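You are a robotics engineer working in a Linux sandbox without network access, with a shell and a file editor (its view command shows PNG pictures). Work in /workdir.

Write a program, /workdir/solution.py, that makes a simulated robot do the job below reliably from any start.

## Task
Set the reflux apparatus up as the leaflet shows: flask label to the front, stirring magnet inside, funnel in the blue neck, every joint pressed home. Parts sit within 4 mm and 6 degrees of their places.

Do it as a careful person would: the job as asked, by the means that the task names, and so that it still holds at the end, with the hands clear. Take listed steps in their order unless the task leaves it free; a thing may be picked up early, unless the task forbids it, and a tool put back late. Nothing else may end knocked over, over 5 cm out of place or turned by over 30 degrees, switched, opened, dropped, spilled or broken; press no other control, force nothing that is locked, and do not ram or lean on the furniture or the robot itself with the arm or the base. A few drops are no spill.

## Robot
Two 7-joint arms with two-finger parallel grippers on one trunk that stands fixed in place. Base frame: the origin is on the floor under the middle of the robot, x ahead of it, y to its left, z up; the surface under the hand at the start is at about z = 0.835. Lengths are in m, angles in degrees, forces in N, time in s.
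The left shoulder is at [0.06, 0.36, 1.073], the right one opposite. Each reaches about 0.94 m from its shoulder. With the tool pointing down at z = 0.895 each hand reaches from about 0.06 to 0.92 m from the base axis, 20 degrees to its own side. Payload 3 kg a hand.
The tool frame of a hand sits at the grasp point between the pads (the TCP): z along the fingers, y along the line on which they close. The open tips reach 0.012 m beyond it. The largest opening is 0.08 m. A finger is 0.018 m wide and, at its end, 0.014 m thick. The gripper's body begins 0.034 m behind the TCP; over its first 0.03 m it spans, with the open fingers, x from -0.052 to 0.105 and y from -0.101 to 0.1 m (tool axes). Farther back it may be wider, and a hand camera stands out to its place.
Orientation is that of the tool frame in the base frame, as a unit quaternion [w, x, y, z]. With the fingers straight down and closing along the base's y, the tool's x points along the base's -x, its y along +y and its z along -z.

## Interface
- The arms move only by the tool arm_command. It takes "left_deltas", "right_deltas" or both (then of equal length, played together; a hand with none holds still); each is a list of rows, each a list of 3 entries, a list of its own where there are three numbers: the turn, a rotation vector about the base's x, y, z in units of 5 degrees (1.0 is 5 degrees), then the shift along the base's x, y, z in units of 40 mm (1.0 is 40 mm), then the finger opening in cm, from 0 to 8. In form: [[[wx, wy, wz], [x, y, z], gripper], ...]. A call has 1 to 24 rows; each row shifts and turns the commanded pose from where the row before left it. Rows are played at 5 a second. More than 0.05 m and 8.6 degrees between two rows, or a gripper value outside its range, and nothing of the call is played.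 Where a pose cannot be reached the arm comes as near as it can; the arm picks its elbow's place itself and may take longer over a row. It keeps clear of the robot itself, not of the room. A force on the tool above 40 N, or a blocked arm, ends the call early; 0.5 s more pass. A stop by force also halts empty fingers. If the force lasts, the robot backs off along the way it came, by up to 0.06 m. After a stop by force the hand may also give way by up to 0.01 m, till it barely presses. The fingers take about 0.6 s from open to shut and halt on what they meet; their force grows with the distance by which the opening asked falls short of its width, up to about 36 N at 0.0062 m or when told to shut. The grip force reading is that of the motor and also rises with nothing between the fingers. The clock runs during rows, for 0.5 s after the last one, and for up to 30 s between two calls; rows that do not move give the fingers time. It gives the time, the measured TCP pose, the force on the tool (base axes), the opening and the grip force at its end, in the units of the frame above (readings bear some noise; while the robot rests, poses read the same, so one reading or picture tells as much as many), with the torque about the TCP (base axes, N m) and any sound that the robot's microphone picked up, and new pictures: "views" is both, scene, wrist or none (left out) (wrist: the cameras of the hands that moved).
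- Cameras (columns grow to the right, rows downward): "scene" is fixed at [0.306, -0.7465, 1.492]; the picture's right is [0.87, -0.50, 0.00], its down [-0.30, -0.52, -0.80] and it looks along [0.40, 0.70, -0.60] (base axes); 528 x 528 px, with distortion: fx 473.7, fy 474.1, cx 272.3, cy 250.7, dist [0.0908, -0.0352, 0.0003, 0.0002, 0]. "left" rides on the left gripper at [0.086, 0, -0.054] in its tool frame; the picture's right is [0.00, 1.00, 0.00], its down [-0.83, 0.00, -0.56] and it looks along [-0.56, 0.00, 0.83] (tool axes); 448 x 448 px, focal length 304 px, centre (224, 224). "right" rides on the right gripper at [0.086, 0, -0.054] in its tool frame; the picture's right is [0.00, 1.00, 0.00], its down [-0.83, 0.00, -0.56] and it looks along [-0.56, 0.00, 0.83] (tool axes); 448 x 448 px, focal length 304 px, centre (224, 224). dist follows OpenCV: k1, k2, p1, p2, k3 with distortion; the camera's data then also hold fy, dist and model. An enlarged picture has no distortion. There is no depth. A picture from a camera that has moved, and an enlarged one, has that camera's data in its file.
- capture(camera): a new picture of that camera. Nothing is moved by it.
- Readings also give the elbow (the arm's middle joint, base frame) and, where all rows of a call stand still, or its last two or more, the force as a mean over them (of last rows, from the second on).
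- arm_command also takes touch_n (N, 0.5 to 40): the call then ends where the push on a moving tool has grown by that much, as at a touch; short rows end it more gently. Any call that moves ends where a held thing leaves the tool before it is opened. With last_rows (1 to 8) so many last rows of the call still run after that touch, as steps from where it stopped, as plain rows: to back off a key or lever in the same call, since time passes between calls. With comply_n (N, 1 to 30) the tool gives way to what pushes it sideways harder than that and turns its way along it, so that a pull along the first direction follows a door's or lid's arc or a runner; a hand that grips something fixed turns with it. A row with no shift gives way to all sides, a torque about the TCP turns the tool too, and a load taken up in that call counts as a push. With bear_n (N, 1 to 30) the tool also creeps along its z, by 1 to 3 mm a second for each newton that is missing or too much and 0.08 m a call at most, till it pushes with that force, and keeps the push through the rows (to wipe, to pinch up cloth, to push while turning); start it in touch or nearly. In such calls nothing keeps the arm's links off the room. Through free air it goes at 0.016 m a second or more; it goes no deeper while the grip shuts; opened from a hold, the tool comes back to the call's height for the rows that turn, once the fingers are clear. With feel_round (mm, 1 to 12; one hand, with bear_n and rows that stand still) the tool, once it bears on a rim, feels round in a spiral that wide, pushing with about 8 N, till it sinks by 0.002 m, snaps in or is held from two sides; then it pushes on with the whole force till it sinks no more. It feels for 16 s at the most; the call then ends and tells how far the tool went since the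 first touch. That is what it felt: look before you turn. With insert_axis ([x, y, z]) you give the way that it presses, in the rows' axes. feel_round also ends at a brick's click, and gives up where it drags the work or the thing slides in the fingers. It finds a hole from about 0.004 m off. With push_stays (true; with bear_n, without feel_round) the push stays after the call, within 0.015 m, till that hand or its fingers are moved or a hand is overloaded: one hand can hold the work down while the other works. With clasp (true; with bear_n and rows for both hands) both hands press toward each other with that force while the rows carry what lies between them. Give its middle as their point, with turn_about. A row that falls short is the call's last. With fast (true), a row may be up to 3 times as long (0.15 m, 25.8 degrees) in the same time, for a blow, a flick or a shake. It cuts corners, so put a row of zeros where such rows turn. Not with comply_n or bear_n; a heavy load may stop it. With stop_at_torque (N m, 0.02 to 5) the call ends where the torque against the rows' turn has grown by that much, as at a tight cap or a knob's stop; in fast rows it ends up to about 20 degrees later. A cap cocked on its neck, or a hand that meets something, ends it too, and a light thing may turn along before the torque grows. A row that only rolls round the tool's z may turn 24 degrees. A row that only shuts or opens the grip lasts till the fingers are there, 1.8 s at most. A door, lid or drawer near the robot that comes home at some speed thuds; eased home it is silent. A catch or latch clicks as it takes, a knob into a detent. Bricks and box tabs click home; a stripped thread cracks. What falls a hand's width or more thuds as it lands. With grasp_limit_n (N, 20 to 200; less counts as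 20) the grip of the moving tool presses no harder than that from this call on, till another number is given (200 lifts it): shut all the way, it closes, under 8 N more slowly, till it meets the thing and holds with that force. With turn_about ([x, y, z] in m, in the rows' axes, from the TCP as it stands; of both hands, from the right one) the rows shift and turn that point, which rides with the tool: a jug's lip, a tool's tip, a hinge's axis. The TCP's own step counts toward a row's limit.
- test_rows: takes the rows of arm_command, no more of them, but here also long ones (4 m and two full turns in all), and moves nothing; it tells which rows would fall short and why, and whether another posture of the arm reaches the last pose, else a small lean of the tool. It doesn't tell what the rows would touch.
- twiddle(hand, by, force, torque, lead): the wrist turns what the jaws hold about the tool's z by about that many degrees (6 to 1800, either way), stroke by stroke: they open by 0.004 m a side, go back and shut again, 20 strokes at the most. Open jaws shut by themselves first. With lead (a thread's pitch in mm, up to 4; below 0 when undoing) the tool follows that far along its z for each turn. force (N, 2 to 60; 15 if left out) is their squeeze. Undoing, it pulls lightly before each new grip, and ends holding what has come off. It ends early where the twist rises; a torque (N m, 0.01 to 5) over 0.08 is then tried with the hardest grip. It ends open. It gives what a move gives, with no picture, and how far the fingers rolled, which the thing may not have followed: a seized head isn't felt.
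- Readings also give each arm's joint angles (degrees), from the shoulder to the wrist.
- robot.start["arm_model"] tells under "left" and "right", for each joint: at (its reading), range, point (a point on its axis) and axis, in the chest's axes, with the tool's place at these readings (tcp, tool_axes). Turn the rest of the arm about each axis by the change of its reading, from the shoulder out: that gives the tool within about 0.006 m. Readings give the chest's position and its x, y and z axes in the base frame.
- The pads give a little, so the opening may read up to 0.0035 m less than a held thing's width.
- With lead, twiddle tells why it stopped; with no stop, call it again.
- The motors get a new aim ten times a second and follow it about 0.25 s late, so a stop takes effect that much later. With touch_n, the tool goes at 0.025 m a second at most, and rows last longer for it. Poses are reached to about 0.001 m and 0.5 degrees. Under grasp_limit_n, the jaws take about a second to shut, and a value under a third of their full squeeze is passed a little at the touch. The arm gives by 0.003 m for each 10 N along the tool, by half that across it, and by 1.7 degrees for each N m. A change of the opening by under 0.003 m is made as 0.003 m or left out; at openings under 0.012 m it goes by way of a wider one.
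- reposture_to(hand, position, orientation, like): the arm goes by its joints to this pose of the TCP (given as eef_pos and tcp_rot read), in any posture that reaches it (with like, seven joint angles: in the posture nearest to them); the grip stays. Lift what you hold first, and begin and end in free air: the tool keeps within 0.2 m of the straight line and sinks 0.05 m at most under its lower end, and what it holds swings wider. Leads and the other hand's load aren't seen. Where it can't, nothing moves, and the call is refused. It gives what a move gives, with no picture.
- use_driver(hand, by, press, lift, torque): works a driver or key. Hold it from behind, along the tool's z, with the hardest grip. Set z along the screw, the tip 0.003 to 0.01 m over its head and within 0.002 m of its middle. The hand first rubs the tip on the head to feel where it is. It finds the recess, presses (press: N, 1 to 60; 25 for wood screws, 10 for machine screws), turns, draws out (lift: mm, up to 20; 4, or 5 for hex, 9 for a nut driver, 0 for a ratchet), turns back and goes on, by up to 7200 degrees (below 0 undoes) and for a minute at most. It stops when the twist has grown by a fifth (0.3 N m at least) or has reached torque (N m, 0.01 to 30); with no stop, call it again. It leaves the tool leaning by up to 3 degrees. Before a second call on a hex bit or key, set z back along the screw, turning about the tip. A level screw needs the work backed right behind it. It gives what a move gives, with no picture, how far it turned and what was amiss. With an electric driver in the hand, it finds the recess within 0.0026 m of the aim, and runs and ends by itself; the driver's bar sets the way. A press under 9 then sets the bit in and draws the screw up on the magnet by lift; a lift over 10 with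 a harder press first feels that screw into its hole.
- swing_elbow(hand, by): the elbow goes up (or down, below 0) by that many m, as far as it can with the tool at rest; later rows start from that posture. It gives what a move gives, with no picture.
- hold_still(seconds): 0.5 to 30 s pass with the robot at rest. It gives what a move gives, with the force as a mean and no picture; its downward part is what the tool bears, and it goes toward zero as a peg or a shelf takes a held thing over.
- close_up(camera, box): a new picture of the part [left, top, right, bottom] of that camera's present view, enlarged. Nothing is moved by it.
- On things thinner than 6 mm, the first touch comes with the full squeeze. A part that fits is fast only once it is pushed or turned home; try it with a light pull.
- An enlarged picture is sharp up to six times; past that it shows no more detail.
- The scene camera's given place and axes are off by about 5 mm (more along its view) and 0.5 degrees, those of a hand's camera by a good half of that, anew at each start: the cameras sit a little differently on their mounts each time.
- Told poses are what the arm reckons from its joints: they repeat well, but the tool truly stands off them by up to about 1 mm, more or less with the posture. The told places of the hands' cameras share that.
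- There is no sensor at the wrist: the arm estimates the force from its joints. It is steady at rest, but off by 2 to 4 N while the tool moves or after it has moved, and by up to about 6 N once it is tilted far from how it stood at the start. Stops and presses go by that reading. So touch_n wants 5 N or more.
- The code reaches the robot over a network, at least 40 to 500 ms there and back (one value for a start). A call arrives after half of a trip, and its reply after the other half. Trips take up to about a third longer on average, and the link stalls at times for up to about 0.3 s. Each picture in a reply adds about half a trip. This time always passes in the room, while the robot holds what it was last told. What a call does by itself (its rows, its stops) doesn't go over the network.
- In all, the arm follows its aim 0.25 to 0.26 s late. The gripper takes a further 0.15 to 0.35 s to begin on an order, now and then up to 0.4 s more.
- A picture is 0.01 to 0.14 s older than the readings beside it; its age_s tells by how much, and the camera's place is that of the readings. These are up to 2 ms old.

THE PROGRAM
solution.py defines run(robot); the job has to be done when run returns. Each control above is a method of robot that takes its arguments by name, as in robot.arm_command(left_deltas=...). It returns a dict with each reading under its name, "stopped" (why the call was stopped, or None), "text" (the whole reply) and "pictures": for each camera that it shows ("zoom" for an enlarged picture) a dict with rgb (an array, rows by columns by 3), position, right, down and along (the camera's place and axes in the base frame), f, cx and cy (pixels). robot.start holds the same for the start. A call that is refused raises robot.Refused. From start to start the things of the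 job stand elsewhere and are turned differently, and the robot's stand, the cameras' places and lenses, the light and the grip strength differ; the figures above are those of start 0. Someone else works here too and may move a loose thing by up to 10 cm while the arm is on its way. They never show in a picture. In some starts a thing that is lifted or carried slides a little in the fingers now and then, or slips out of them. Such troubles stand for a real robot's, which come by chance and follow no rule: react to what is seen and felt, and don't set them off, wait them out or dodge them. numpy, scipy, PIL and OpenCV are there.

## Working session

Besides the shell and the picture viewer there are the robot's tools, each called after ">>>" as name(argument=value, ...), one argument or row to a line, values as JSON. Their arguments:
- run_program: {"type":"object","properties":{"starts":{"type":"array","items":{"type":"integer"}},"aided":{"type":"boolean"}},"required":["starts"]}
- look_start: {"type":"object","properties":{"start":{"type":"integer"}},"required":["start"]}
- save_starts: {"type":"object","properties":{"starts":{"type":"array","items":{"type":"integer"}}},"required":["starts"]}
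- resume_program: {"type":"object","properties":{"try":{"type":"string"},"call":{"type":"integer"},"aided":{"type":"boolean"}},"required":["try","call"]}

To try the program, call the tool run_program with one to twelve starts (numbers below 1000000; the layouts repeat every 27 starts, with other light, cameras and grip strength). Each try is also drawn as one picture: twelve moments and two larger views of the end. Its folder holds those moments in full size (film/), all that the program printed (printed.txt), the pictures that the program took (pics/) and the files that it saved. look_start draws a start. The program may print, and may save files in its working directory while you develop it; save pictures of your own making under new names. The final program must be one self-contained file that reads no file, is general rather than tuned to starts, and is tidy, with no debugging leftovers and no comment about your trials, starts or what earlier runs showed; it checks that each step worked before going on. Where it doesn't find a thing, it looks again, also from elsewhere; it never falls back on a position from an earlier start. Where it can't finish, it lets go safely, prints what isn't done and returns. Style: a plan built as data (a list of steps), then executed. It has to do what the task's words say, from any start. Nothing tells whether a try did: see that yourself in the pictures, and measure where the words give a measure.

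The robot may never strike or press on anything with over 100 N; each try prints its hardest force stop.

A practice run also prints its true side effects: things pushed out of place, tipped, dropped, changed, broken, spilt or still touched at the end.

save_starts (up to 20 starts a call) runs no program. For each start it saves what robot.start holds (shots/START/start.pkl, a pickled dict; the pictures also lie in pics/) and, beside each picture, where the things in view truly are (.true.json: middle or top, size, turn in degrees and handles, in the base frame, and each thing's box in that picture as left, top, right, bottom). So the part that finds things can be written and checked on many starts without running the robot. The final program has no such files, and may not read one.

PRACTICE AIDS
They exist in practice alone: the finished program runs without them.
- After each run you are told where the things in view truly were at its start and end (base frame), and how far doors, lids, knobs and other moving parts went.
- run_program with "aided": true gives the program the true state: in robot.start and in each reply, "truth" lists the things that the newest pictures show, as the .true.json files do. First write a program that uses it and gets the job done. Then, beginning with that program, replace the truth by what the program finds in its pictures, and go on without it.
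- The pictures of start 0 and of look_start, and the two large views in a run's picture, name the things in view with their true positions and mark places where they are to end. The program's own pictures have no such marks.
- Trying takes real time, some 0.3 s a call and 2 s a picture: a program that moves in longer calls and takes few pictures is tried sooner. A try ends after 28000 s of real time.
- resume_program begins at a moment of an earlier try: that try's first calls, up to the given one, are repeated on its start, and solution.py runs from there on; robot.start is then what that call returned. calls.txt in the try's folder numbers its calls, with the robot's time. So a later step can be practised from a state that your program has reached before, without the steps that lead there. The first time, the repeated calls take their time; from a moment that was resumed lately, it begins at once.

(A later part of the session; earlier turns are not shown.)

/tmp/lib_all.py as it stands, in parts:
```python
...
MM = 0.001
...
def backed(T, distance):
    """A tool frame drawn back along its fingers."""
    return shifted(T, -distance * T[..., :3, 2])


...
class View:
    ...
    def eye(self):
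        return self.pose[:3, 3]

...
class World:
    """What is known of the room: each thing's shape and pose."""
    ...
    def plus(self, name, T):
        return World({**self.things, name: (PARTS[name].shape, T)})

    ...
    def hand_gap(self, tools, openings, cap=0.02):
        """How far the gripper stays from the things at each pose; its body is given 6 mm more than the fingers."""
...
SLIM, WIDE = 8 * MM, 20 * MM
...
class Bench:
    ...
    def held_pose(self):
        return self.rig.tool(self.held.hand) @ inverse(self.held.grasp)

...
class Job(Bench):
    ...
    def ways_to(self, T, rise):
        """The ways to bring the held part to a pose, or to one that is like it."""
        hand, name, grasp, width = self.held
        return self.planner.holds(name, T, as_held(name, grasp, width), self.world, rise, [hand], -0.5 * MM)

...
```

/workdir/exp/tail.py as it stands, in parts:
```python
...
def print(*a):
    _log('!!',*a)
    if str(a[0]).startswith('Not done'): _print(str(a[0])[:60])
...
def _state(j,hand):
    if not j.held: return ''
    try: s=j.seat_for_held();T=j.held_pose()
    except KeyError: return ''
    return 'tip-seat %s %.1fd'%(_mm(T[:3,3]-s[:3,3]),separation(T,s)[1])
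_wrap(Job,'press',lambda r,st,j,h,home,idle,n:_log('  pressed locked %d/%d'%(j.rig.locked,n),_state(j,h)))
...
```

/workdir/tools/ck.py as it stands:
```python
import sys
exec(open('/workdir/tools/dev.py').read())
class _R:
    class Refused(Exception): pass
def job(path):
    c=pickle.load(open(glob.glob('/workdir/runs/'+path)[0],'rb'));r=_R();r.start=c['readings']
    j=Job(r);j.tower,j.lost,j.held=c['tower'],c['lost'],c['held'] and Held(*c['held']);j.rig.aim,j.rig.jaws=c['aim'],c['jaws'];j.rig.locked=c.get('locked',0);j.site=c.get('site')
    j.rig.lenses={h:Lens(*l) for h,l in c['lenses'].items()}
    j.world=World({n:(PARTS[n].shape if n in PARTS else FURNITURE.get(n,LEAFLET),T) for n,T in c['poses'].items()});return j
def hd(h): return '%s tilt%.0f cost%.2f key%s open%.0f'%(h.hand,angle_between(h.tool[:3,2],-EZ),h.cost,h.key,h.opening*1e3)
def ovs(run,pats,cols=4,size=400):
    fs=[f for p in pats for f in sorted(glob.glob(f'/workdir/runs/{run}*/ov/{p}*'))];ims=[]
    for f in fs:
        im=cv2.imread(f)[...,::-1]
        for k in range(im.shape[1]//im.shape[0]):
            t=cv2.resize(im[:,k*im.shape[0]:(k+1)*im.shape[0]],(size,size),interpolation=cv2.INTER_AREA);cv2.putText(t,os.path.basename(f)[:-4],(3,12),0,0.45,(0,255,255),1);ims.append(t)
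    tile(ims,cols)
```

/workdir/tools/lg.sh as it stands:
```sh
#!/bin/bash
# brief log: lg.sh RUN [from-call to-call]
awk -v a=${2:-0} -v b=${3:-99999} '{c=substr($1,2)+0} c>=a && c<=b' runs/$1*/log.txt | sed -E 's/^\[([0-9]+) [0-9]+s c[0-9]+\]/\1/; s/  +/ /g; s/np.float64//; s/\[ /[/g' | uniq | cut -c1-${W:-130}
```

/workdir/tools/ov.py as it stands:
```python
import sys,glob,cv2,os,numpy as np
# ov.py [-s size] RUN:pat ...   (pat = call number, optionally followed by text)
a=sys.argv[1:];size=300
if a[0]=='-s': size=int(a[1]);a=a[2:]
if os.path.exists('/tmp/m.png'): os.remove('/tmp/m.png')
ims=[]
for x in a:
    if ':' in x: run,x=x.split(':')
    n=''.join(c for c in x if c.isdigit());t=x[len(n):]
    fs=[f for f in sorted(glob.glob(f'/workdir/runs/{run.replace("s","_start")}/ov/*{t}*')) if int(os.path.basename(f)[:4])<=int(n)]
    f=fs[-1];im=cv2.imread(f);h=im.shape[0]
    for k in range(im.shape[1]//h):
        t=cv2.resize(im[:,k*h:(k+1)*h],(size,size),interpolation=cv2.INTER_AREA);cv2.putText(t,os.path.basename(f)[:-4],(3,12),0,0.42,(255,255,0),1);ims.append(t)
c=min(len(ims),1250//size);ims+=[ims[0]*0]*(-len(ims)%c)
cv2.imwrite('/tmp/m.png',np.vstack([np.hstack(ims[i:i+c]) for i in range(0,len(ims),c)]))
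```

```bash
cd /workdir && W=150 tools/lg.sh 019_start5 1083 1108 | sed 's/tip-seat//'; W=150 tools/lg.sh 019_start5 1010 1030 | sed 's/tip-seat//'
```

```text
1083 host condenser q0.65 [0.63 0.63 0.69 0.63] [-0.1 0. -0.6] 0.0d
1083 held drying tube q0.44 tip [-0.2 -0.7 -0.2] 1.7d w22.7 err[-1 0 3]
1084 lined left tilt105 cost0.02 keyNone open45
1087 sunk  [0.4 0.1 22.9] 0.2d w22.7
1088 gw 16.9  [0.4 0.1 6. ] 0.2d F [2.4 -0.3 0.7] M [-0.08 -0.06] w22.7
1089 gw 5.0  [0.7 0.2 3.6] 0.4d F [1.9 -0.7 4.8] M [-0.15 0.05] w22.7
1090 gw 2.6  [1.3 0. 3.4] 0.5d F [-1.6 0.5 9.4] M [-0.15 0.13] w22.7
1091 gw 2.4  [1.1 0.2 3.5] 0.8d F [1.7 -0.6 12.7] M [-0.05 0.03] w22.7
1092 gw 2.4  [1.3 0.2 3.4] 0.8d F [-0.7 -0.1 15.8] M [-0.03 0.08] w22.7
1093 HEARD snap, pop
1093 gw 2.3  [0.8 0.3 2.3] 0.9d F [1. 0.6 17.9] M [0.03 -0.26] w22.7
1093 inserted  [0.8 0.3 2.3] 0.9d
1094 gw 2.0  [1.2 0.5 2.3] 1.0d F [-0.6 -0.2 21.4] M [-0.12 -0.01] w22.7
1095 gw 2.0  [0.7 0.3 2.2] 1.2d F [-0.7 0.1 24.3] M [0.04 -0.04] w22.7
1096 gw 2.0  [0.8 0.4 2.2] 1.2d F [-1.1 -0.8 27.7] M [0.02 0.02] w22.7
1098 gw 2.0  [0.9 0.3 2.2] 1.3d F [0.6 -0.5 3.1] M [-0.03 -0.1 ] w22.7
1099 gw 2.0  [0.5 0.2 2.1] 1.3d F [0.4 -0.8 6.4] M [-0.01 -0.07] w22.7
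1100 gw 2.0  [0.8 0.5 2.2] 1.3d F [-0.1 -1.4 9.6] M [0. -0.05] w22.7
1101 gw 2.0  [0.7 0. 2.1] 1.3d F [-1. 0.2 12.4] M [0.12 0.06] w22.7
1102 gw 2.0  [0.5 -0. 2.1] 1.4d F [0.1 -0.5 16.2] M [0.15 0.08] w22.7
1103 gw 2.0  [0.5 0.1 2.1] 1.5d F [-0.2 -0.3 19.5] M [0.18 0.12] w22.7
1104 gw 2.0  [0.6 -0. 2.1] 1.6d F [-0.1 -0.7 22.7] M [0.17 0.12] w22.7
1105 gw 2.0  [0.7 0. 2. ] 1.7d F [0.6 -1.3 25.9] M [0.13 0.04] w22.7
1106 gw 2.0  [0.7 0.2 2. ] 1.8d F [0.7 -1.5 29.3] M [0.16 0.09] w22.7
1107 pressed locked 6/8  [0.7 0.2 2.1] 1.7d
1010 gw 2.0  [0. -0.2 0.1] 0.3d F [-0.5 -0.8 1.6] M [0.1 0.01] w18.9
1011 gw 2.0  [0.1 -0.2 0.1] 0.2d F [-0.8 -1. 5.6] M [0.09 0.06] w18.9
1012 gw 2.0  [0.1 -0.4 0. ] 0.2d F [-1. -0.2 8.3] M [0.04 0.21] w18.9
1013 gw 2.0  [0.3 -0.7 0.4] 0.3d F [0.3 -0.2 9.5] M [0.12 0.18] w18.9
1014 gw 2.0  [0.3 -0.9 0.3] 0.4d F [-0.3 0.2 13.8] M [0.16 0.19] w18.9
1015 gw 2.0  [0.2 -0.9 0.2] 0.4d F [1. -0.9 14.8] M [0.2 -0.01] w18.9
1016 HEARD snap, snap
1016 gw 2.0  [0.1 -0.2 -1. ] 0.1d F [-0.7 -0.7 19.1] M [0.3 0.19] w18.9
1017 gw 2.0  [0.4 -0.4 -1. ] 0.1d F [-0.7 -0.8 22.1] M [0.32 0.23] w18.9
1018 gw 2.0  [0.1 -0.2 -1. ] 0.0d F [1.5 -0.5 24.8] M [0.03 0.22] w18.9
1019 gw 2.0  [0.3 -0.2 -1. ] 0.0d F [-0.7 -0.9 27.8] M [0.15 0.09] w18.9
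1021 gw 2.0  [0.2 -0. -1. ] 0.1d F [-2.1 -0.3 4.2] M [0.19 0.01] w18.9
1022 gw 2.0  [0.2 -0. -1. ] 0.1d F [1.3 -1.5 7. ] M [0.16 0. ] w18.9
1023 gw 2.0  [0.3 -0. -1. ] 0.1d F [0. -0.3 10.2] M [0.18 0.06] w18.9
1024 gw 2.0  [0.3 -0. -1. ] 0.1d F [-0.2 -0.4 13.3] M [0.21 0.11] w18.9
1025 gw 2.0  [0.4 -0.2 -1. ] 0.1d F [-0.5 -0.3 16. ] M [-0.03 0.08] w18.9
1026 gw 2.0  [0.4 -0.1 -1. ] 0.1d F [-0.4 -0.3 19.1] M [-0.02 0.11] w18.9
1027 gw 2.0  [0.5 -0.2 -1. ] 0.2d F [-0.2 -0.7 22.2] M [0.01 0.15] w18.9
1028 gw 2.0  [0.8 -0.3 -1. ] 0.3d F [-0.3 -1. 25.2] M [0.04 0.17] w18.9
1029 gw 2.0  [0.7 -0.3 -1. ] 0.4d F [-2.4 0.8 28.3] M [0.05 0.18] w18.9
1030 pressed locked 6/7  [0.7 -0.1 -1. ] 0.4d
```

```bash
cd /workdir && cat > /tmp/q.py <<'EOF'
exec(open('/workdir/tools/ck.py').read())
for p in ('019_start0/sub_507.pkl','019_start2/sub_254.pkl'):
    j=job(p);hand,name,grasp,width=j.held;print(hand,width,grasp[:3,3]*1e3,grasp[:3,:3].round(2))
    W=World().plus(name,np.eye(4))
    for m in (SLIM,WIDE):
        print([round(float(W.hand_gap(backed(grasp,d)[None],width+m,MM*5)[0]*1e3),1) for d in (0,0.01,0.02,0.045,0.07)])
    print(len(j.ways_to(j.held_pose(),0.05)))
EOF
OMP_NUM_THREADS=1 python3 -W ignore /tmp/q.py; python3 tools/ov.py -s 310 019s0:507held 019s0:161held 187held 200held 213held 327host
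```

```text
left 0.0074 [  0.377  -1.131 157.072] [[ 0.26 -0.96 -0.06]
 [-0.94 -0.27  0.23]
 [-0.23  0.   -0.97]]
[4.4, 4.5, 4.4, 5.0, 5.0]
[5.0, 5.0, 5.0, 5.0, 5.0]
3
left 0.0067 [  6.689   2.588 153.912] [[ 0.01 -0.37 -0.93]
 [ 0.01  0.93 -0.37]
 [ 1.   -0.    0.02]]
[4.3, 5.0, 5.0, 5.0, 5.0]
[5.0, 5.0, 5.0, 5.0, 5.0]
2
```

View /tmp/m.png

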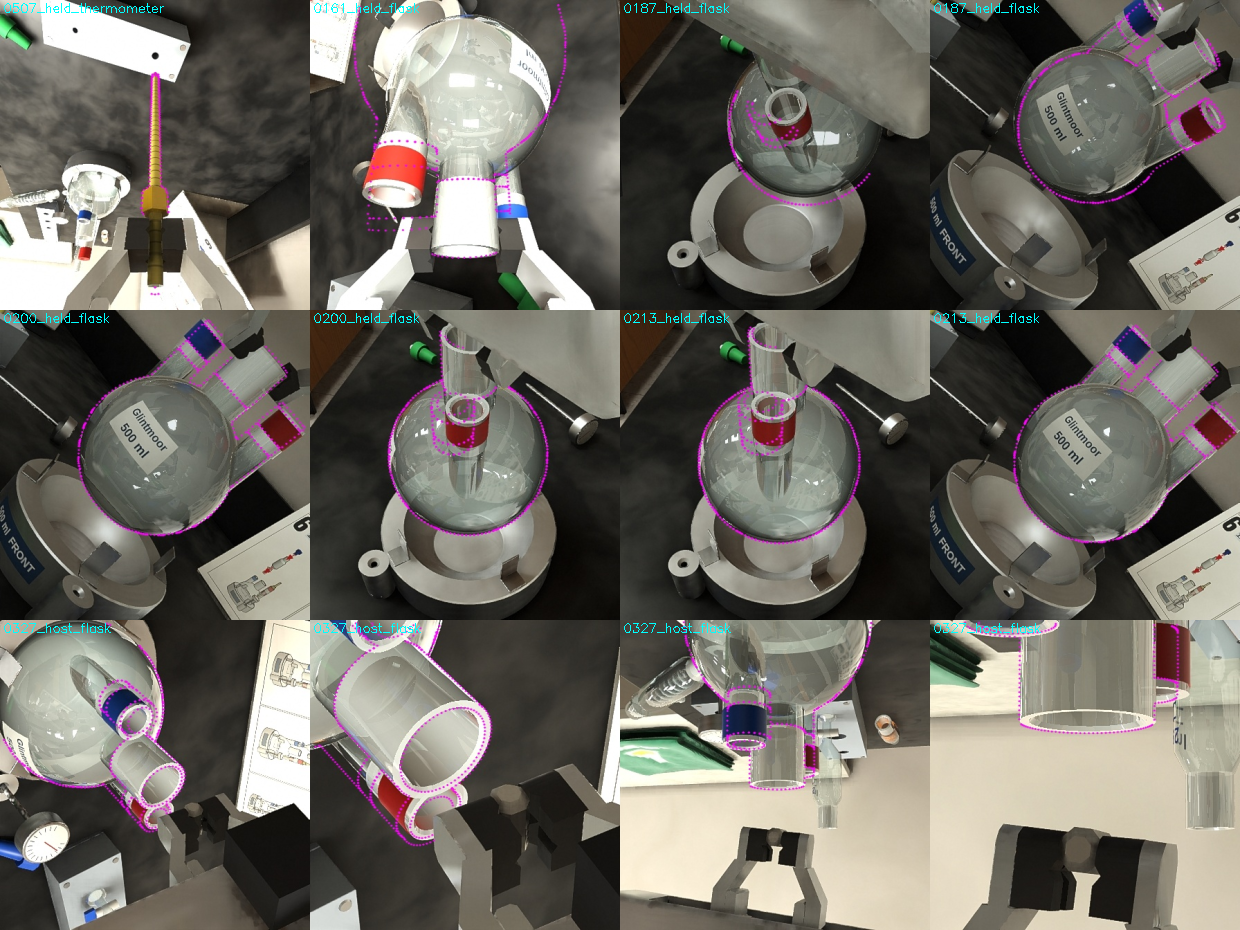

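```bash
cd /workdir && cat src/c_fit.py
```

```text
# ---------------------------------------------------------------- pictures and pose fitting

class Lens:
    """How a hand's camera truly sits: its turn from the told axes, and the TCP's place in its own axes."""

    def __init__(self, turn=np.eye(3), tcp=inverse(MOUNT)[:3, 3]):
        self.turn, self.tcp = turn, tcp

    def pose(self, told_axes, tcp):
        R = told_axes @ self.turn
        return frame(R, tcp - R @ self.tcp)


class View:
    """A picture with its camera's pose, and the placed shapes (the hands) that may hide things in it."""

    def __init__(self, picture, tcp=np.zeros(3), lens=Lens(), screens=()):
        u, _, w = np.linalg.svd(np.stack([picture["right"], picture["down"], picture["along"]], 1))
        self.told_axes, self.told_eye, self.tcp = u @ w, np.array(picture["position"]), tcp
        self.pose = lens.pose(self.told_axes, tcp)
        self.rgb = np.asarray(picture["rgb"])
        self.size = self.rgb.shape[0]
        self.f, self.centre = picture["f"], np.array([picture["cx"], picture["cy"]])
        self.screens = list(screens)

    @property
    def eye(self):
        return self.pose[:3, 3]

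    def project(self, points):
        """Pixel coordinates and depth."""
        q = (np.asarray(points) - self.eye) @ self.pose[:3, :3]
        return q[..., :2] / np.maximum(q[..., 2:], 1e-3) * self.f + self.centre, q[..., 2]

    def rays(self, pixels):
        xy = (np.asarray(pixels, float) - self.centre) / self.f
        return unit(np.concatenate([xy, np.ones_like(xy[..., :1])], -1)) @ self.pose[:3, :3].T

    def tones(self, pixels, blur):
        """The blurred picture, its bright end compressed, at a two-dimensional array of pixel coordinates."""
        low = np.clip(pixels.min((0, 1)) - 3 * blur - 2, 0, self.size - 2).astype(int)
        high = np.clip(pixels.max((0, 1)) + 3 * blur + 3, low + 2, self.size).astype(int)
        image = cv2.GaussianBlur(compress(self.rgb[low[1]:high[1], low[0]:high[0]]), (0, 0), max(blur, 0.6))
        at = (pixels - low - 0.5).astype(np.float32)
        return cv2.remap(image, at[..., 0], at[..., 1], cv2.INTER_LINEAR, borderMode=cv2.BORDER_REPLICATE)

    def sees(self, points, others=(), border=3, screened=True):
        """Which points lie in the picture and are hidden by none of the placed shapes."""
        pixels, depth = self.project(points)
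        seen = (depth > 0.02) & (pixels > border).all(1) & (pixels < self.size - border).all(1)
        rays, reach = unit(points - self.eye), np.linalg.norm(points - self.eye, axis=1)
        for shape, T in [*(self.screens if screened else ()), *others]:
            to_shape = apply(T, shape.middle) - self.eye
            along = rays @ to_shape
            near = seen & (to_shape @ to_shape - along ** 2 < shape.extent ** 2) & (along - shape.extent < reach)
            if near.any():
                seen[near] = shape.cast(apply(inverse(T), self.eye), rays[near] @ T[:3, :3])[0] > reach[near] - 0.5 * MM
        return seen


def compress(rgb):
    return np.sqrt((np.asarray(rgb, np.float32) + 8) / 263)


def visible_edges(shape, T, view, step, others):
    """Edge points of a placed shape: place, pixel, pixel normal and the materials on both sides."""
    eye = apply(inverse(T), view.eye)
    points, tangents = shape.outline(eye, step)
    count = len(points)
    extra, marks = shape.marked(eye, step)
    points = np.vstack([points, extra])
    tangents = np.vstack([tangents, unit(marks[:, 3:6] - marks[:, :3])])
    rays, reach = unit(points - eye), np.linalg.norm(points - eye, axis=1)
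    across = np.cross(rays, tangents)
    sunk = np.repeat([1.5 * MM, 3.5 * MM], [count, len(extra)])
    keep = (np.linalg.norm(across, axis=1) > 0.25) & (shape.cast(eye, rays, 0.1 * MM)[0] > reach - sunk)
    across = unit(across)
    ahead, behind = (shape.cast(eye, unit(points[:count] + sign * 0.2 * MM * across[:count] - eye))[1]
                     for sign in (1, -1))
    inward = (across[count:] * marks[:, 9:12]).sum(1) > 0
    ahead = np.r_[ahead, np.where(inward, marks[:, 12], marks[:, 13])].astype(int)
    behind = np.r_[behind, np.where(inward, marks[:, 13], marks[:, 12])].astype(int)
    keep &= ahead != behind
    points, tangents, across = apply(T, points[keep]), tangents[keep] @ T[:3, :3].T, across[keep] @ T[:3, :3].T
    seen = view.sees(points + across * MM, others) & view.sees(points - across * MM, others)
    points, tangents, across = points[seen], tangents[seen], across[seen]
    pixels = view.project(points)[0]
    normals = unit(view.project(points + tangents * 0.1 * MM)[0] - pixels)[:, ::-1] * [1, -1]
    normals *= np.sign((normals * (view.project(points + across * 0.1 * MM)[0] - pixels)).sum(1))[:, None]
    return points, pixels, normals, ahead[keep][seen], behind[keep][seen]


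class EdgeProfiles:
    """Edge strength across every model edge of every view, as a function of a small change of pose."""

    BINS = 24

    def __init__(self, shape, T, views, centre, reach, step, others):
        motions, strengths, pitches, view_of = [np.zeros((0, 6))], [np.zeros((0, 2 * self.BINS + 1))], [], []
        for k, view in enumerate(views):
            points, pixels, normals, ahead, behind = visible_edges(shape, T, view, step, others)
            if len(points) == 0:
                continue
            depth = view.project(points)[1]
            metres = np.median(depth) / view.f
            pitch = max(0.5, reach / metres / self.BINS)
            offsets = np.arange(-self.BINS - 1, self.BINS + 2) * pitch
            grid = pixels[:, None] + normals[:, None] * offsets[:, None]
            along = (normals[:, ::-1] * [1, -1])[:, None] * max(1.0, 0.3 * step / metres)
            blur = max(0.5, 0.7 * pitch)
            tones = view.tones(np.vstack([grid - along, grid, grid + along]), blur).reshape(3, len(grid), -1, 3).mean(0)
            slope = (tones[:, 2:] - tones[:, :-2]) / (2 * pitch) * np.hypot(blur, 0.8) * 2.5
            size = np.linalg.norm(slope, axis=2)
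            expected = unit(compress(COLOURS[ahead]) - compress(COLOURS[behind]))
            agree = np.maximum((slope * expected[:, None]).sum(2) / (size + 1e-6), 0)
            unsure = np.where((ahead == NOTHING) | (behind == NOTHING), 0.4, 0.1)[:, None]
            strengths.append(size * (unsure + (1 - unsure) * agree ** 2))
            xy = (pixels - view.centre) / view.f
            push = np.c_[normals, -(normals * xy).sum(1)] @ view.pose[:3, :3].T * (view.f / depth / pitch)[:, None]
            motions.append(np.c_[push, np.cross(points - centre, push)])
            pitches += [pitch * metres] * len(points)
            view_of += [k] * len(points)
        self.motion, self.raw = np.vstack(motions), np.vstack(strengths)
        self.strength = self.raw ** 2 / (self.raw ** 2 + 0.12 ** 2)
        self.pitch, self.view_of = np.array(pitches), np.array(view_of, int)

    def search(self, mean, root, rng):
        """The change of pose, drawn from a Gaussian and then narrowed, that meets the most edges."""
        rows = np.arange(len(self.motion))[::1 + len(self.motion) // 500]
        centre, spread = np.zeros(6), np.eye(6)
        for width in (2.5, 2.0, 1.5, 1.0):
            table = ndimage.gaussian_filter1d(self.strength[rows], width, axis=1)
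            table[:, [0, -1]] = table.mean()
            draws = centre + rng.standard_normal((1500, 6)) @ spread.T
            bins = np.clip(np.rint((mean + draws @ root.T) @ self.motion[rows].T) + self.BINS, 0, 2 * self.BINS)
            score = table[np.arange(len(rows)), bins.astype(int)].mean(1) - 0.002 * (draws ** 2).sum(1)
            best = draws[np.argsort(-score)[:25]]
            centre, spread = best[:5].mean(0), np.linalg.cholesky(np.cov(best.T) + 0.002 * np.eye(6))
        return mean + root @ best[0]

    def settle(self, change, mean, information, width):
        """Robust least squares onto the nearest strong edges; gives the change and its information."""
        low, mid, high = self.raw[:, :-2], self.raw[:, 1:-1], self.raw[:, 2:]
        peaks = np.where((mid > low) & (mid >= high), self.strength[:, 1:-1] * np.sqrt(mid), 0)
        places = np.arange(1 - self.BINS, self.BINS) + np.clip(
            0.5 * (high - low) / np.maximum(2 * mid - low - high, 1e-9), -0.5, 0.5)
        worth = min(1.0, 40 * len(set(self.view_of)) / len(self.motion))
        for sigma in np.geomspace(width, max(width / 3, 0.2 * MM), 8):
            bins = np.maximum(sigma / self.pitch, 1.2)
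            gap = places - (self.motion @ change)[:, None]
            pull = peaks * np.exp(-0.5 * (gap / bins[:, None]) ** 2)
            total = pull.sum(1) + 1e-9
            weight = worth * total / (total + 0.1) / bins ** 2
            normal = (self.motion * weight[:, None]).T @ self.motion + information
            change = change + np.linalg.solve(normal, self.motion.T @ (weight * (pull * gap).sum(1) / total)
                                              + information @ (mean - change))
        return change, normal

    def support(self, change):
        """For each edge point, how strong an edge lies on it."""
        gap = abs(np.arange(-self.BINS, self.BINS + 1) - (self.motion @ change)[:, None])
        return (self.strength * (gap <= np.maximum(0.5 * MM / self.pitch, 1.6)[:, None])).max(1)


class Fit:
    """A fitted pose, the share of its edges that the views show, and how loosely they fix it (m)."""

    def __init__(self, pose, quality=0.0, by_view=(), looseness=1.0):
        self.pose, self.quality, self.by_view, self.looseness = pose, quality, by_view, looseness


def fit_pose(shape, T, views, shift=3 * MM, tilt=5.0, others=(), axes=np.eye(3), pivot=None, step=None):
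    """Refine a pose from the edges in the views.

    shift (m) and tilt (degrees) are the expected errors along and about the given axes, at the pivot.
    """
    pivot = shape.middle if pivot is None else np.asarray(pivot, float)
    extent = shape.extent + np.linalg.norm(pivot - shape.middle)
    step = step or float(np.clip(extent / 20, 1 * MM, 3 * MM))
    shift, tilt = np.ones(3) * shift, np.ones(3) * np.radians(tilt)
    root = np.zeros((6, 6))
    root[:3, :3], root[3:, 3:] = axes * shift, axes * tilt
    information = np.linalg.inv(root @ root.T)
    wide = max(2.0 * np.hypot(shift.max(), 0.7 * extent * np.median(tilt)), 2 * MM)
    first, rng, result = T, np.random.default_rng(0), Fit(T)
    for stage, reach in enumerate((wide, max(wide / 3, 2 * MM), 1.5 * MM)):
        centre = apply(T, pivot)
        mean = np.r_[apply(first, pivot) - centre, rotvec(first[:3, :3] @ T[:3, :3].T)]
        edges = EdgeProfiles(shape, T, views, centre, reach, step, others)
        if len(edges.motion) < 12:
            return Fit(T)
        change = edges.search(mean, root, rng) if stage == 0 else np.zeros(6)
        change, normal = edges.settle(change, mean, information, reach / (8, 4, 4)[stage])
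        T = shifted(turned_about(T, Rotation.from_rotvec(change[3:]).as_matrix(), centre), change[:3])
        support = edges.support(change)
        by_view = [support[edges.view_of == k].mean() if (edges.view_of == k).sum() >= 8 else np.nan
                   for k in range(len(views))]
        result = Fit(T, support.mean(), by_view, np.sqrt(np.linalg.eigvalsh(np.linalg.inv(normal)[:3, :3])[-1]))
    return result


# ---------------------------------------------------------------- camera calibration

def find_tcp(views, close_ups, opening):
    """The TCP's place in a camera's axes, from the lines that show on the fingers."""
    lines, half = Shape(), opening / MM / 2
    for side, (start, end, face, inward, *materials) in itertools.product((1, -1), FINGER_LINES):
        lines.mark(*(np.add(point, (0, half, 0)) * (1, side, 1) for point in (start, end)), face,
                   np.multiply(inward, (1, side, 1)), *materials)
    lines.bounds = -np.array([9, half + 10, 8]) * MM, np.array([9, half + 10, 8]) * MM
    told = np.mean([(view.tcp - view.told_eye) @ view.told_axes for view in views], 0)
    views, close_ups = [[copy.copy(view) for view in group] for group in (views[:3], close_ups)]
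    for view in views + close_ups:
        view.pose, view.screens = np.eye(4), []
    fits = []
    for start in (told, Lens().tcp, *(Lens().tcp + 3 * MM * np.vstack([np.eye(3), -np.eye(3)]))):
        T = fit_pose(lines, frame(MOUNT[:3, :3].T, start), views + close_ups, 1.8 * MM, 0.2, pivot=np.zeros(3), step=0.5 * MM).pose
        fits.append(fit_pose(lines, T, close_ups, 0.6 * MM, 0.2, pivot=np.zeros(3), step=0.5 * MM))
    return max(fits, key=lambda fit: fit.quality).pose[:3, 3]


def matched_rays(views):
    """Rays (camera axes) of the features that two views share, with the numbers of the views."""
    sift, features, matches = cv2.SIFT_create(2000, contrastThreshold=0.01, enable_precise_upscale=True), [], []
    for view in views:
        mask = np.full((view.size,) * 2, 255, np.uint8)
        mask[290:, :130] = mask[290:, 318:] = 0
        points, marks = sift.detectAndCompute((compress(view.rgb).mean(2) * 250).astype(np.uint8), mask)
        small = [k for k, point in enumerate(points) if point.size < 12]
        features.append((view.rays(np.reshape([points[k].pt for k in small], (-1, 2)) + 0.5),
                         marks[small] if small else None))
    for i, j in itertools.combinations(range(len(views)), 2):
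        if min(len(features[i][0]), len(features[j][0])) < 10:
            continue
        pairs = [(a.queryIdx, a.trainIdx) for a, b in cv2.BFMatcher().knnMatch(features[i][1], features[j][1], k=2)
                 if a.distance < 0.8 * b.distance]
        a, b = (features[k][0][column] for k, column in zip((i, j), np.reshape(pairs, (-1, 2)).astype(int).T))
        normal, base = np.cross(a, b), views[j].eye - views[i].eye
        reach = np.array([dot(np.cross(base, ray), normal) / (dot(normal, normal) + 1e-12) for ray in (b, a)])
        good = (abs(unit(normal) @ base) < 0.012) & (reach > 0.15).all(0) & (reach < 0.9).all(0)
        matches += [(i, j, u @ views[i].pose[:3, :3], v @ views[j].pose[:3, :3], r)
                    for u, v, r in zip(a[good], b[good], np.hypot(*reach)[good])]
    return [np.array(column) for column in zip(*matches)]


def find_turns(views, lenses):
    """The turn of each hand's camera that makes the rays to common features meet; views: (hand, view)."""
    hands = np.array([HANDS.index(hand) for hand, _ in views])
    told, tcps = (np.array([getattr(view, key) for _, view in views]) for key in ("told_axes", "tcp"))
    offsets = np.array([lenses[hand].tcp for hand, _ in views])
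    i, j, a, b, reach = matched_rays([view for _, view in views])

    def misses(x, scale):
        R = told @ Rotation.from_rotvec(x[:6].reshape(2, 3)[hands] * 1e-3).as_matrix()
        eyes = tcps - (R @ offsets[..., None])[..., 0] + (hands[:, None] - 0.5) * x[6:] * MM
        normal = unit(np.cross((R[i] @ a[..., None])[..., 0], (R[j] @ b[..., None])[..., 0]))
        miss = dot(normal, eyes[j] - eyes[i]) / reach * 304 / scale
        return np.r_[np.sign(miss) * np.sqrt(np.log1p(miss * miss)) * scale / 0.4, x[:6] / 5, x[6:]]

    x = np.zeros(9)
    for scale in (3, 1, 0.5):
        x = least_squares(misses, x, args=(scale,)).x
    return dict(zip(HANDS, Rotation.from_rotvec(x[:6].reshape(2, 3) * 1e-3).as_matrix()))
```

```bash
cd /workdir && cat src/d_find.py
```

```text
# ---------------------------------------------------------------- finding things

# Each hue's direction (degrees) in the plane of log(r/g) and log(g/b), its tolerance, and how vivid it is at least.
HUES = {RED: (5, 16, 0.45), ORANGE: (47, 16, 0.2), YELLOW: (85, 14, 0.27), GREEN: (148, 25, 0.45), BLUE: (238, 28, 0.35)}
LIGHT = GLASS


def ramp(values, low, high):
    return np.clip((values - low) / (high - low), 0, 1)


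def smooth_level(grey, mask):
    """The smooth brightness of a face, fitted past what lies on it."""
    v, u = np.nonzero(mask)
    x, y = (u - u.mean()) / 100, (v - v.mean()) / 100
    terms = np.stack([x ** i * y ** j for i in range(4) for j in range(4 - i)], 1)
    values, level = grey[mask], np.full(len(u), np.median(grey[mask]))
    for width in (25, 12, 6):
        weight = 1 / (1 + ((values - level) / width) ** 4)
        normal = (terms.T * weight) @ terms + np.diag([0.0] + [1e-3 * len(u)] * 9)
        level = terms @ np.linalg.solve(normal, terms.T @ (weight * values))
    return level


class Tints:
    """For each pixel of a view, how much it speaks for (+1) or against (-1) each material; 0 where it cannot tell."""

    def __init__(self, view, known):
        self.view, n = view, view.size
        rgb = cv2.GaussianBlur(view.rgb.astype(np.float32), (0, 0), 0.7)
        grey = rgb.mean(2)
        plain = (np.ptp(rgb, axis=2) < 0.4 * grey) & (grey > 70) & (rgb.max(2) < 250)
        if plain.sum() > 500:
            rgb /= np.median(rgb[plain] / grey[plain, None], 0)
        red, green, blue = np.moveaxis(np.log(rgb + 12), 2, 0)
        hue, vivid = np.degrees(np.arctan2(green - blue, red - green)), np.hypot(green - blue, red - green)
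        self.rays = view.rays(np.stack(np.meshgrid(*[np.arange(1, n, 2.0)] * 2), -1))
        self.depth = np.full(self.rays.shape[:2], 9.0)
        ground = cv2.resize(self.trace_room(known), (n, n), interpolation=cv2.INTER_NEAREST)
        floor = cv2.morphologyEx(cv2.blur(grey, (3, 3)), cv2.MORPH_OPEN, np.ones((n // 10,) * 2))
        excess = grey - cv2.blur(np.minimum(floor, 75), (15, 15))
        light, white = ramp(excess, 22, 52), ramp(excess, 40, 100)
        tells = (ground > 0) & (cv2.erode(ground, np.ones((5, 5))) == cv2.dilate(ground, np.ones((5, 5))))
        for face in np.unique(ground[tells & (ground > 1)]):
            on = tells & (ground == face)
            level = smooth_level(grey, on)
            white[on] = np.where(level > 240, 0.5, 0.15 + 0.85 * ramp(grey[on] - level, 5, 20))
            light[on] = np.maximum(white[on], 0.25 + 0.25 * ramp(level - grey[on], 8, 20))
        self.maps = np.zeros((n, n, STEEL + 1), np.float16)
        hued = np.zeros((n, n), np.float32)
        for material, (angle, tolerance, least) in HUES.items():
            like = ramp(abs(wrap(hue - angle)), 1.4 * tolerance, tolerance) * ramp(vivid, 0.7 * least, 1.1 * least)
            like *= ramp(rgb.max(2), 45, 60)
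            self.maps[..., material] = np.maximum(2 * like - 1, light * 0.5 - 1) * (ground > 0)
            hued = np.maximum(hued, like)
        self.maps[..., WHITE] = ((2 * white - 1) * (1 - hued) - 0.3 * hued) * tells
        self.maps[..., LIGHT] = ((2 * light - 1) * (1 - hued) - 0.3 * hued) * tells
        self.maps[..., STEEL] = cv2.dilate(self.maps[..., LIGHT].astype(np.float32), np.ones((3, 3)))
        self.maps[..., NOTHING] = (1 - 2 * np.maximum(light, hued)) * tells
        for shape, T in view.screens:
            self.explain(shape, T)

    def cast(self, shape, T):
        """The distance to a placed shape along the ray of every second pixel."""
        corners = apply(T, list(itertools.product(*np.transpose(shape.bounds))))
        pixels, depth = self.view.project(corners)
        low, high = np.zeros(2, int), np.array(self.depth.shape)
        if depth.min() > 0.02:
            low, high = (np.clip(edge, 0, high).astype(int) for edge in (pixels.min(0) / 2, pixels.max(0) / 2 + 1))
        window, reach = np.s_[low[1]:high[1], low[0]:high[0]], np.full(self.depth.shape, 9.0)
        rays = self.rays[window]
        if rays.size:
            eye = apply(inverse(T), self.view.eye)
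            reach[window] = shape.cast(eye, rays.reshape(-1, 3) @ T[:3, :3])[0].reshape(rays.shape[:2])
        return reach

    def trace_room(self, known):
        """Number the ground behind each pixel: 1 for the counter, from 2 on for the racks' faces, else 0."""
        grounds = np.full(self.depth.shape, not known, np.uint8)
        for name, (shape, T) in known.items():
            if name in PARTS:
                continue
            reach = self.cast(shape, T)
            nearer = reach < self.depth
            self.depth[nearer] = reach[nearer]
            at = apply(inverse(T), self.view.eye + self.rays[nearer] * reach[nearer, None]) / MM
            ground = (name == "counter") * (at[:, 2] > -0.5)
            if name == "racks":
                ground = np.zeros(len(at), int)
                for k, (middle, half, height) in enumerate(RACKS):
                    gap = np.c_[abs(at[:, :2] - middle) - half, at[:, 2] - height]
                    on = (gap < 1).all(1)
                    screw = (gap[:, :2] > -11).all(1) & (gap[:, 2] > -0.5)
                    ground[on] = np.where(screw, 0, 2 + 3 * k + gap.argmax(1))[on]
                for x, y, radius, _ in RACK_HOLES:
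                    ground[np.hypot(at[:, 0] - x, at[:, 1] - y) < radius + 1] = 1
            grounds[nearer] = ground
        return grounds

    def explain(self, shape, T, own=()):
        """Take the pixels that a thing covers out of the search, but for hues that are not its own."""
        reach = self.cast(shape, T)
        self.depth = np.minimum(self.depth, reach)
        covered = cv2.resize((reach < 9).astype(np.uint8), self.maps.shape[:2], interpolation=cv2.INTER_NEAREST)
        covered = cv2.dilate(covered, np.ones((4, 4))) > 0
        self.maps[covered] *= (self.maps[covered] > 0) & [m in HUES and m not in own for m in range(STEEL + 1)]

    def at(self, points, materials):
        pixels, depth = self.view.project(points)
        inside = (depth > 0.03) & (pixels > 0).all(-1) & (pixels < self.view.size).all(-1)
        u, v = np.moveaxis(np.where(inside[..., None], pixels, 0).astype(int), -1, 0)
        reach = np.linalg.norm(points - self.view.eye, axis=-1)
        return self.maps[v, u, materials].astype(np.float32) * (inside & (reach < self.depth[v // 2, u // 2] + 6 * MM))


@functools.cache
def spine(shape):
    """A few points well inside a shape, and their materials."""
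    rows = []
    for cone in shape.cones:
        count = int(round(cone[6] / (6 * MM)))
        rows += [[*(cone[:3] + cone[3:6] * cone[6] * (k + 0.5) / count), cone[9]] for k in range(count)]
    rows = np.array(rows + [[*T[:3, 3], material] for T, _, material in shape.boxes[:1]])
    rows = rows[np.unique(np.linspace(0, len(rows) - 1, 8).astype(int))]
    return rows[:, :3], rows[:, 3].astype(int)


@functools.cache
def probes(shape, count=160):
    """Pairs of points just outside and just inside a shape, with their normals and the materials within."""
    rng, skin = np.random.default_rng(0), shape.skin(0.002)
    points = skin[rng.integers(len(skin), size=4000)] + 4 * MM * unit(rng.standard_normal((4000, 3)))
    points = points[shape.distance(points) > 1.5 * MM]
    normals = unit(np.stack([shape.distance(points + d) - shape.distance(points - d) for d in np.eye(3) * MM], 1))
    surface = points - normals * shape.distance(points)[:, None]
    features, chosen = np.c_[surface / shape.extent, 0.4 * normals], [0]
    gaps = np.full(len(points), np.inf)
    for _ in range(count - 1):
        gaps = np.minimum(gaps, np.linalg.norm(features - features[chosen[-1]], axis=1))
        chosen.append(gaps.argmax())
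    surface, normals = surface[chosen], normals[chosen]
    inner = surface - 2 * MM * normals
    materials = np.array([shape.cast(p + 3 * MM * n, -n[None])[1][0] for p, n in zip(inner, normals)])
    kept = materials != NOTHING
    return (surface + 2.5 * MM * normals)[kept], inner[kept], normals[kept], materials[kept]


class Search:
    """The search for things in a set of views, in a world of things that are known already."""

    def __init__(self, views, world):
        self.views, self.world = views, world
        self.tints = [Tints(view, world.things) for view in views]
        self.rng = np.random.default_rng(1)
        for name in world.things:
            if name in PARTS:
                self.explain(name)

    def explain(self, name):
        shape, T = self.world.things[name]
        own = {*shape.cones[:, 9], *(box[2] for box in shape.boxes), *([BLUE] if name == "block" else [])}
        for tints in self.tints:
            tints.explain(shape, T, own)

    def near(self, point, border=-30):
        """The views that have this point in them, the nearest first."""
        return sorted((t for t in self.tints if t.view.sees(np.array([point]), border=border, screened=False)[0]),
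                      key=lambda t: np.linalg.norm(t.view.eye - point))

    def anchors(self, material, count, region):
        """The places at which the most views show this material; region is None or a point to keep near."""
        points, heights = [np.zeros((0, 3))], np.arange(4, 180, 4) * MM
        for tints in self.tints:
            inner = cv2.distanceTransform((tints.maps[..., material] > 0.4).astype(np.uint8), cv2.DIST_L2, 3)
            v, u = np.nonzero((inner > 1.5) & (inner >= cv2.dilate(inner, np.ones((5, 5)))))
            pick = self.rng.permutation(len(u))[:150]
            rays = tints.view.rays(np.c_[u[pick], v[pick]] + 0.5)
            rays = rays[rays[:, 2] < -0.2]
            line = tints.view.eye + rays[:, None] * ((TABLE + heights - tints.view.eye[2]) / rays[:, 2:])[..., None]
            best = self.agreement(line, material).argmax(1) if len(rays) else []
            points.append(line[np.arange(len(rays)), best])
        points = np.vstack(points)
        if region is not None:
            points = points[np.linalg.norm((points - region)[:, :2], axis=1) < 0.2]
        score, chosen = self.agreement(points, material), []
        while len(chosen) < count and len(score) and score.max() > 0.25:
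            chosen.append(points[score.argmax()])
            score[np.linalg.norm(points - chosen[-1], axis=1) < (12 if material in HUES else 20) * MM] = -1
        return chosen

    def agreement(self, points, material):
        around = np.vstack([np.zeros(3), np.eye(3), -np.eye(3)]) * 3 * MM
        values = np.array([t.at(points[..., None, :] + around[:1 if points.ndim > 2 else 7], material).mean(-1)
                           for t in self.tints])
        return values.sum(0) / ((values != 0).sum(0) + 1.5)

    def score(self, shape, poses):
        """How well the colours in and beside the outline agree with each pose, from -1 to 1."""
        outer, inner, normals, materials = probes(shape)
        outer, inner, normals = apply(poses, outer), apply(poses, inner), normals @ np.swapaxes(poses[:, :3, :3], 1, 2)
        worth = np.where(np.isin(materials, list(HUES)), 2.0, 1.0)
        sums = np.zeros((2, 2, len(poses)))
        for tints in self.near(inner.mean((0, 1)))[:7]:
            facing = dot(normals, unit(tints.view.eye - inner.mean(1))[:, None])
            for k, (points, kinds, weight) in enumerate(((inner, materials, ramp(facing, -0.3, 0) * (1.1 - facing) * worth),
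                                                         (outer, np.zeros_like(materials), ramp(abs(facing), 0.4, 0.1)))):
                n, m = np.nonzero(weight > 0)
                values, weight = tints.at(points[n, m], kinds[m]), (weight / weight.sum(1, keepdims=True))[n, m]
                sums[k] += [np.bincount(n, weight * x, len(poses)) for x in (values, values != 0)]
        sunk = np.maximum(TABLE - inner[..., 2].min(1), 0)
        return [0.6, 0.4] @ (sums[:, 0] / (sums[:, 1] + 0.8)) - sunk / (20 * MM)

    def climb(self, part, T):
        """Random search round a pose."""
        shape = part.shape
        for shift in (5 * MM, 3 * MM, 1.5 * MM):
            spins = self.rng.standard_normal((160, 3)) * min(0.35, 1.5 * shift / shape.extent)
            R = Rotation.from_rotvec(spins).as_matrix() @ T[:3, :3]
            if part.period == 360 and shape.extent < 0.095:
                R[::2] = R[::2] @ turn(EZ, self.rng.uniform(0, 360, 80))
            pivot = shape.middle * EZ
            poses = frame(R, apply(T, pivot) + self.rng.standard_normal((160, 3)) * shift * 0.7 - R @ pivot)
            poses[0] = T
            score = self.score(shape, poses)
            T = poses[score.argmax()]
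        return T, score.max()

    def shortlist(self, shape, poses, place):
        """The numbers of the poses in which the views of a place show most of a shape's core."""
        core, materials = spine(shape)
        centres = apply(poses, core)
        kept = np.flatnonzero(centres[..., 2].min(1) > TABLE)
        rough = sum(t.at(centres[kept], materials).mean(1) for t in self.near(place))
        return kept[np.argsort(-rough)[:300]] if len(kept) and np.ndim(rough) else []

    def shifts(self, name, T):
        """The best rough pose, with its score, of a part that has been moved along the counter from a pose."""
        shape = PARTS[name].shape
        places = grid(-0.13, 0.13, -0.13, 0.13, 0.003 + shape.extent / 30)
        drops = {0, round(TABLE - apply(T, shape.skin(0.005))[:, 2].min(), 2)}
        poses = np.vstack([frame(p=np.c_[places, np.full(len(places), drop)]) @ T for drop in drops])
        poses = poses[self.shortlist(shape, poses, apply(T, shape.middle))]
        score = self.score(shape, poses) if len(poses) else []
        return [(poses[score.argmax()], score.max() + 0.04)] if len(poses) else []

    def guesses(self, name, last=None):
        """Rough poses of a part with their scores, the best first; last: the pose near which to search."""
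        part = PARTS[name]
        found, region = ([], None) if last is None else (self.shifts(name, last), apply(last, part.shape.middle))
        k = np.arange(int(250 + 6000 * part.shape.extent * (name != "flask"))) + 0.5
        z = 1 - 2 * k / len(k)
        ways = np.c_[np.sqrt(1 - z * z) * np.cos(2.4 * k), np.sqrt(1 - z * z) * np.sin(2.4 * k), z]
        resting = np.array([*(turn(EZ, np.arange(0, 360, 6)) @ turn(EY, part.lying[0]) @ EZ), EZ, -EZ])
        turns = np.array([axes_from(way, EZ) for way in [*ways, *resting]])
        bonus = np.r_[np.zeros(len(ways)), np.full(len(resting), 0.04)]
        if part.period == 360:
            rolls = turn(EZ, np.arange(0, 360, 22.5 if name == "flask" else 90))
            turns, bonus = (turns[:, None] @ rolls).reshape(-1, 3, 3), np.repeat(bonus, len(rolls))
            turns, bonus = np.vstack([turns, turn(EZ, np.arange(0, 360, 15))]), np.r_[bonus, np.full(24, 0.04)]
        for material, points in part.anchors:
            bonuses = np.repeat(bonus, len(points))
            for anchor in self.anchors(material, 4 if material in HUES else 24, region):
                poses = frame(turns[:, None], anchor - points @ np.swapaxes(turns, 1, 2)).reshape(-1, 4, 4)
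                kept = self.shortlist(part.shape, poses, anchor)
                if len(kept):
                    score = self.score(part.shape, poses[kept]) + bonuses[kept]
                    for group in (bonuses[kept] > 0, bonuses[kept] == 0):
                        if group.any():
                            found.append((poses[kept][group][score[group].argmax()], score[group].max()))
        found = distinct(part, found, 6 * MM)[:8]
        return distinct(part, [self.climb(part, T) for T, _ in found], 5 * MM)

    def part(self, name, last=None):
        """The best fit of a part, with its merit."""
        part, best = PARTS[name], (Fit(np.eye(4)), 0.0)
        guesses = self.guesses(name, last)
        for T, score in guesses[:5]:
            if score < guesses[0][1] - 0.25:
                break
            views = [t.view for t in self.near(apply(T, part.shape.middle), 10)[:7]]
            for start in variants(name, T):
                fit = fit_part(name, start, views, self.world, 3 * MM)
                if (rest := at_rest(name, fit.pose, self.world)) is not None:
                    level = fit_resting(name, rest, views, self.world, 1.5 * MM)
                    fit = level if level.quality > fit.quality - (0.2 if name == "magnet" else 0.04) else fit
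                merit = 0.5 * (fit.quality + self.score(part.shape, fit.pose[None])[0]) - self.world.misfit(name, fit.pose)
                if merit > best[1]:
                    best = fit, merit
        return best

    def upright(self, shape, points, materials, places, yaws):
        """The place and the yaw on the counter at which points of an upright thing meet their materials best."""
        def score(poses):
            values = np.array([t.at(apply(poses, points), materials) for t in self.tints])
            return (values.sum(0) / ((values != 0).sum(0) + 1)).mean(1)
        poses = frame(p=np.c_[places, np.full(len(places), TABLE)])
        poses = poses[np.argsort(-score(poses @ frame(turn(EZ, np.median(yaws)))))[:8]]
        poses = (poses[:, None] @ frame(turn(EZ, yaws))).reshape(-1, 4, 4)
        T = poses[score(poses).argmax()]
        views = [t.view for t in self.tints]
        others = list(self.world.things.values())
        fit = fit_pose(shape, T, views, [6 * MM, 6 * MM, 0.3 * MM], [0.02, 0.02, np.ptp(yaws[:2]) / 2 + 0.05],
                       others, step=shape.extent / 25)
        return fit_pose(shape, fit.pose, views, [2 * MM, 2 * MM, 0.3 * MM], [0.02, 0.02, np.ptp(yaws[:2]) / 4 + 0.05],
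                        others, step=shape.extent / 25)

    def racks(self):
        points = [(x + a * i + 7 * i * out, y + b * j, height) for (x, y), (a, b), height in RACKS
                  for i in (-1, 1) for j in np.linspace(-0.6, 0.6, 3) for out in (-1, 1)]
        points += [(x + a * i, y + b * j + 7 * j * out, height) for (x, y), (a, b), height in RACKS
                   for i in (-0.5, 0.5) for j in (-1, 1) for out in (-1, 1)]
        return self.upright(FURNITURE["racks"], np.array(points) * MM, np.tile([LIGHT, NOTHING], len(points) // 2),
                            grid(0.5, 0.78, -0.6, -0.1, 0.008), np.zeros(2))

    def leaflet(self):
        corners, room = LEAFLET.marks[:, :3], self.world.things["racks"][1][:3, 3]
        across, up = unit(corners[1] - corners[0]), unit(corners[3] - corners[0])
        points = [corners[0] + across * d + up * 0.012 * out for d in np.linspace(0.03, 0.39, 6) for out in (1, -1)]
        points += [corner + up * d + across * 0.012 * out * side for corner, side in zip(corners, (1, -1))
                   for d in (0.015, 0.035, 0.06) for out in (1, -1)]
        return self.upright(LEAFLET, np.array(points), np.tile([LIGHT, NOTHING], len(points) // 2),
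                            room[:2] + grid(0.25, 0.48, -0.05, 0.4, 0.008), np.arange(-12, 13, 3.0))

    def block(self):
        spokes = turn(EZ, np.arange(0, 360, 30)) @ EX
        well = np.array([57.9, 52.2, 37]) + np.vstack([np.zeros(3), spokes[::2] * 7])
        points = np.vstack([spokes * 62 + (0, 0, 35.5), spokes * 76 + (0, 0, 35.5), well]) * MM
        room = self.world.things["racks"][1][:3, 3]
        fit = self.upright(PARTS["block"].shape, points, np.repeat([LIGHT, NOTHING, LIGHT], [12, 12, 7]),
                           room[:2] + grid(-0.08, 0.46, -0.2, 0.72, 0.007), np.arange(0, 360, 5.0))
        return fit, fit.quality


def grid(x0, x1, y0, y1, step):
    return np.stack(np.meshgrid(np.arange(x0, x1, step), np.arange(y0, y1, step)), -1).reshape(-1, 2)


def alike(part, A, B, within):
    """Whether two poses put both ends of a part's axis in the same places."""
    ends = np.array(part.shape.bounds) * EZ
    return np.linalg.norm(apply(A, ends) - apply(B, ends), axis=1).max() < within


def distinct(part, scored, within):
    """Scored poses, the best first, without those that are like a better one."""
    kept = []
    for T, score in sorted(scored, key=lambda pair: -pair[1]):
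        if not any(alike(part, T, other, within) for other, _ in kept):
            kept.append((T, score))
    return kept


def variants(name, T):
    """A pose, and those that look much like it from afar."""
    part = PARTS[name]
    middle = part.shape.middle * EZ
    if name in ("adaptor", "sleeve", "condenser"):
        return [T, T @ frame(turn(EX, 180), 2 * middle)]
    return [T]


def at_rest(name, T, world):
    """The pose near this one in which the part lies or stands level on what is under it, if there is one."""
    part = PARTS[name]
    tilt, middle = angle_between(T[:3, 2], EZ), apply(T, part.shape.middle * EZ)
    level = min((0, *part.lying, 180), key=lambda t: abs(t - tilt))
    if abs(level - tilt) > (45 if name == "magnet" else np.degrees(2.5 * MM / part.shape.extent)):
        return None
    T = turned_about(T, turn(np.cross(EZ, T[:3, 2] + 1e-9), level - tilt), middle)
    foot = apply(T, part.shape.skin(0.005))[:, 2].min() - world.pose("racks")[2, 3]
    drop = min((foot - height * MM for height in (0, *(rack[2] for rack in RACKS))), key=abs)
    return shifted(T, -drop * EZ) if abs(drop) < 3 * MM else None


def roll_error(name, tilt):
    """How far (degrees) to search a part's turn about its own axis, where its axis is known to this tilt."""
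    return {0: 0.01, 45: 12, 60: 12, 360: tilt * (1 if name in ("flask", "block") else 2.5)}[PARTS[name].period]


def screens_for(name, world):
    return [thing for other, thing in world.things.items() if other not in (name, "counter", "shelf")]


def fit_part(name, T, views, world, shift, tilt=None):
    """Fit a part near a pose, free in all directions."""
    shape = PARTS[name].shape
    tilt = tilt or min(1.3 * np.degrees(shift / shape.extent), 14)
    return fit_pose(shape, T, views, shift, [tilt, tilt, roll_error(name, tilt)], screens_for(name, world),
                    T[:3, :3], shape.middle * EZ)


def fit_resting(name, T, views, world, shift):
    """Fit a part that keeps its height and its tilt."""
    shape, axes = PARTS[name].shape, axes_from(T[:3, 2], EZ)
    tilt, upward = min(1.3 * np.degrees(shift / shape.extent), 12), axes[2] ** 2
    tilts = 0.2 * min(tilt, 4) + upward * tilt
    tilts[2] = roll_error(name, tilt)
    return fit_pose(shape, T, views, 0.5 * MM + (1 - upward) * shift, tilts, screens_for(name, world),
                    axes, shape.middle * EZ)


def fit_upright(name, T, views, others, shift):
    """Fit a part of the tower, which stays upright."""
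    part = PARTS[name]
    yaw = 0.01 if name not in ("block", "flask") else 0.5 * shift / MM
    return fit_pose(part.shape, T, views, [shift, shift, 0.3 * shift], [0.01, 0.01, yaw], others, pivot=np.zeros(3))


def refit(name, T, views, world, shift):
    """Fit a part near a pose; if it lies level there, it is taken to stay so."""
    if name == "block":
        return fit_upright(name, T, views, screens_for(name, world), shift)
    rest = at_rest(name, T, world)
    return fit_part(name, T, views, world, shift) if rest is None else fit_resting(name, rest, views, world, shift)
```

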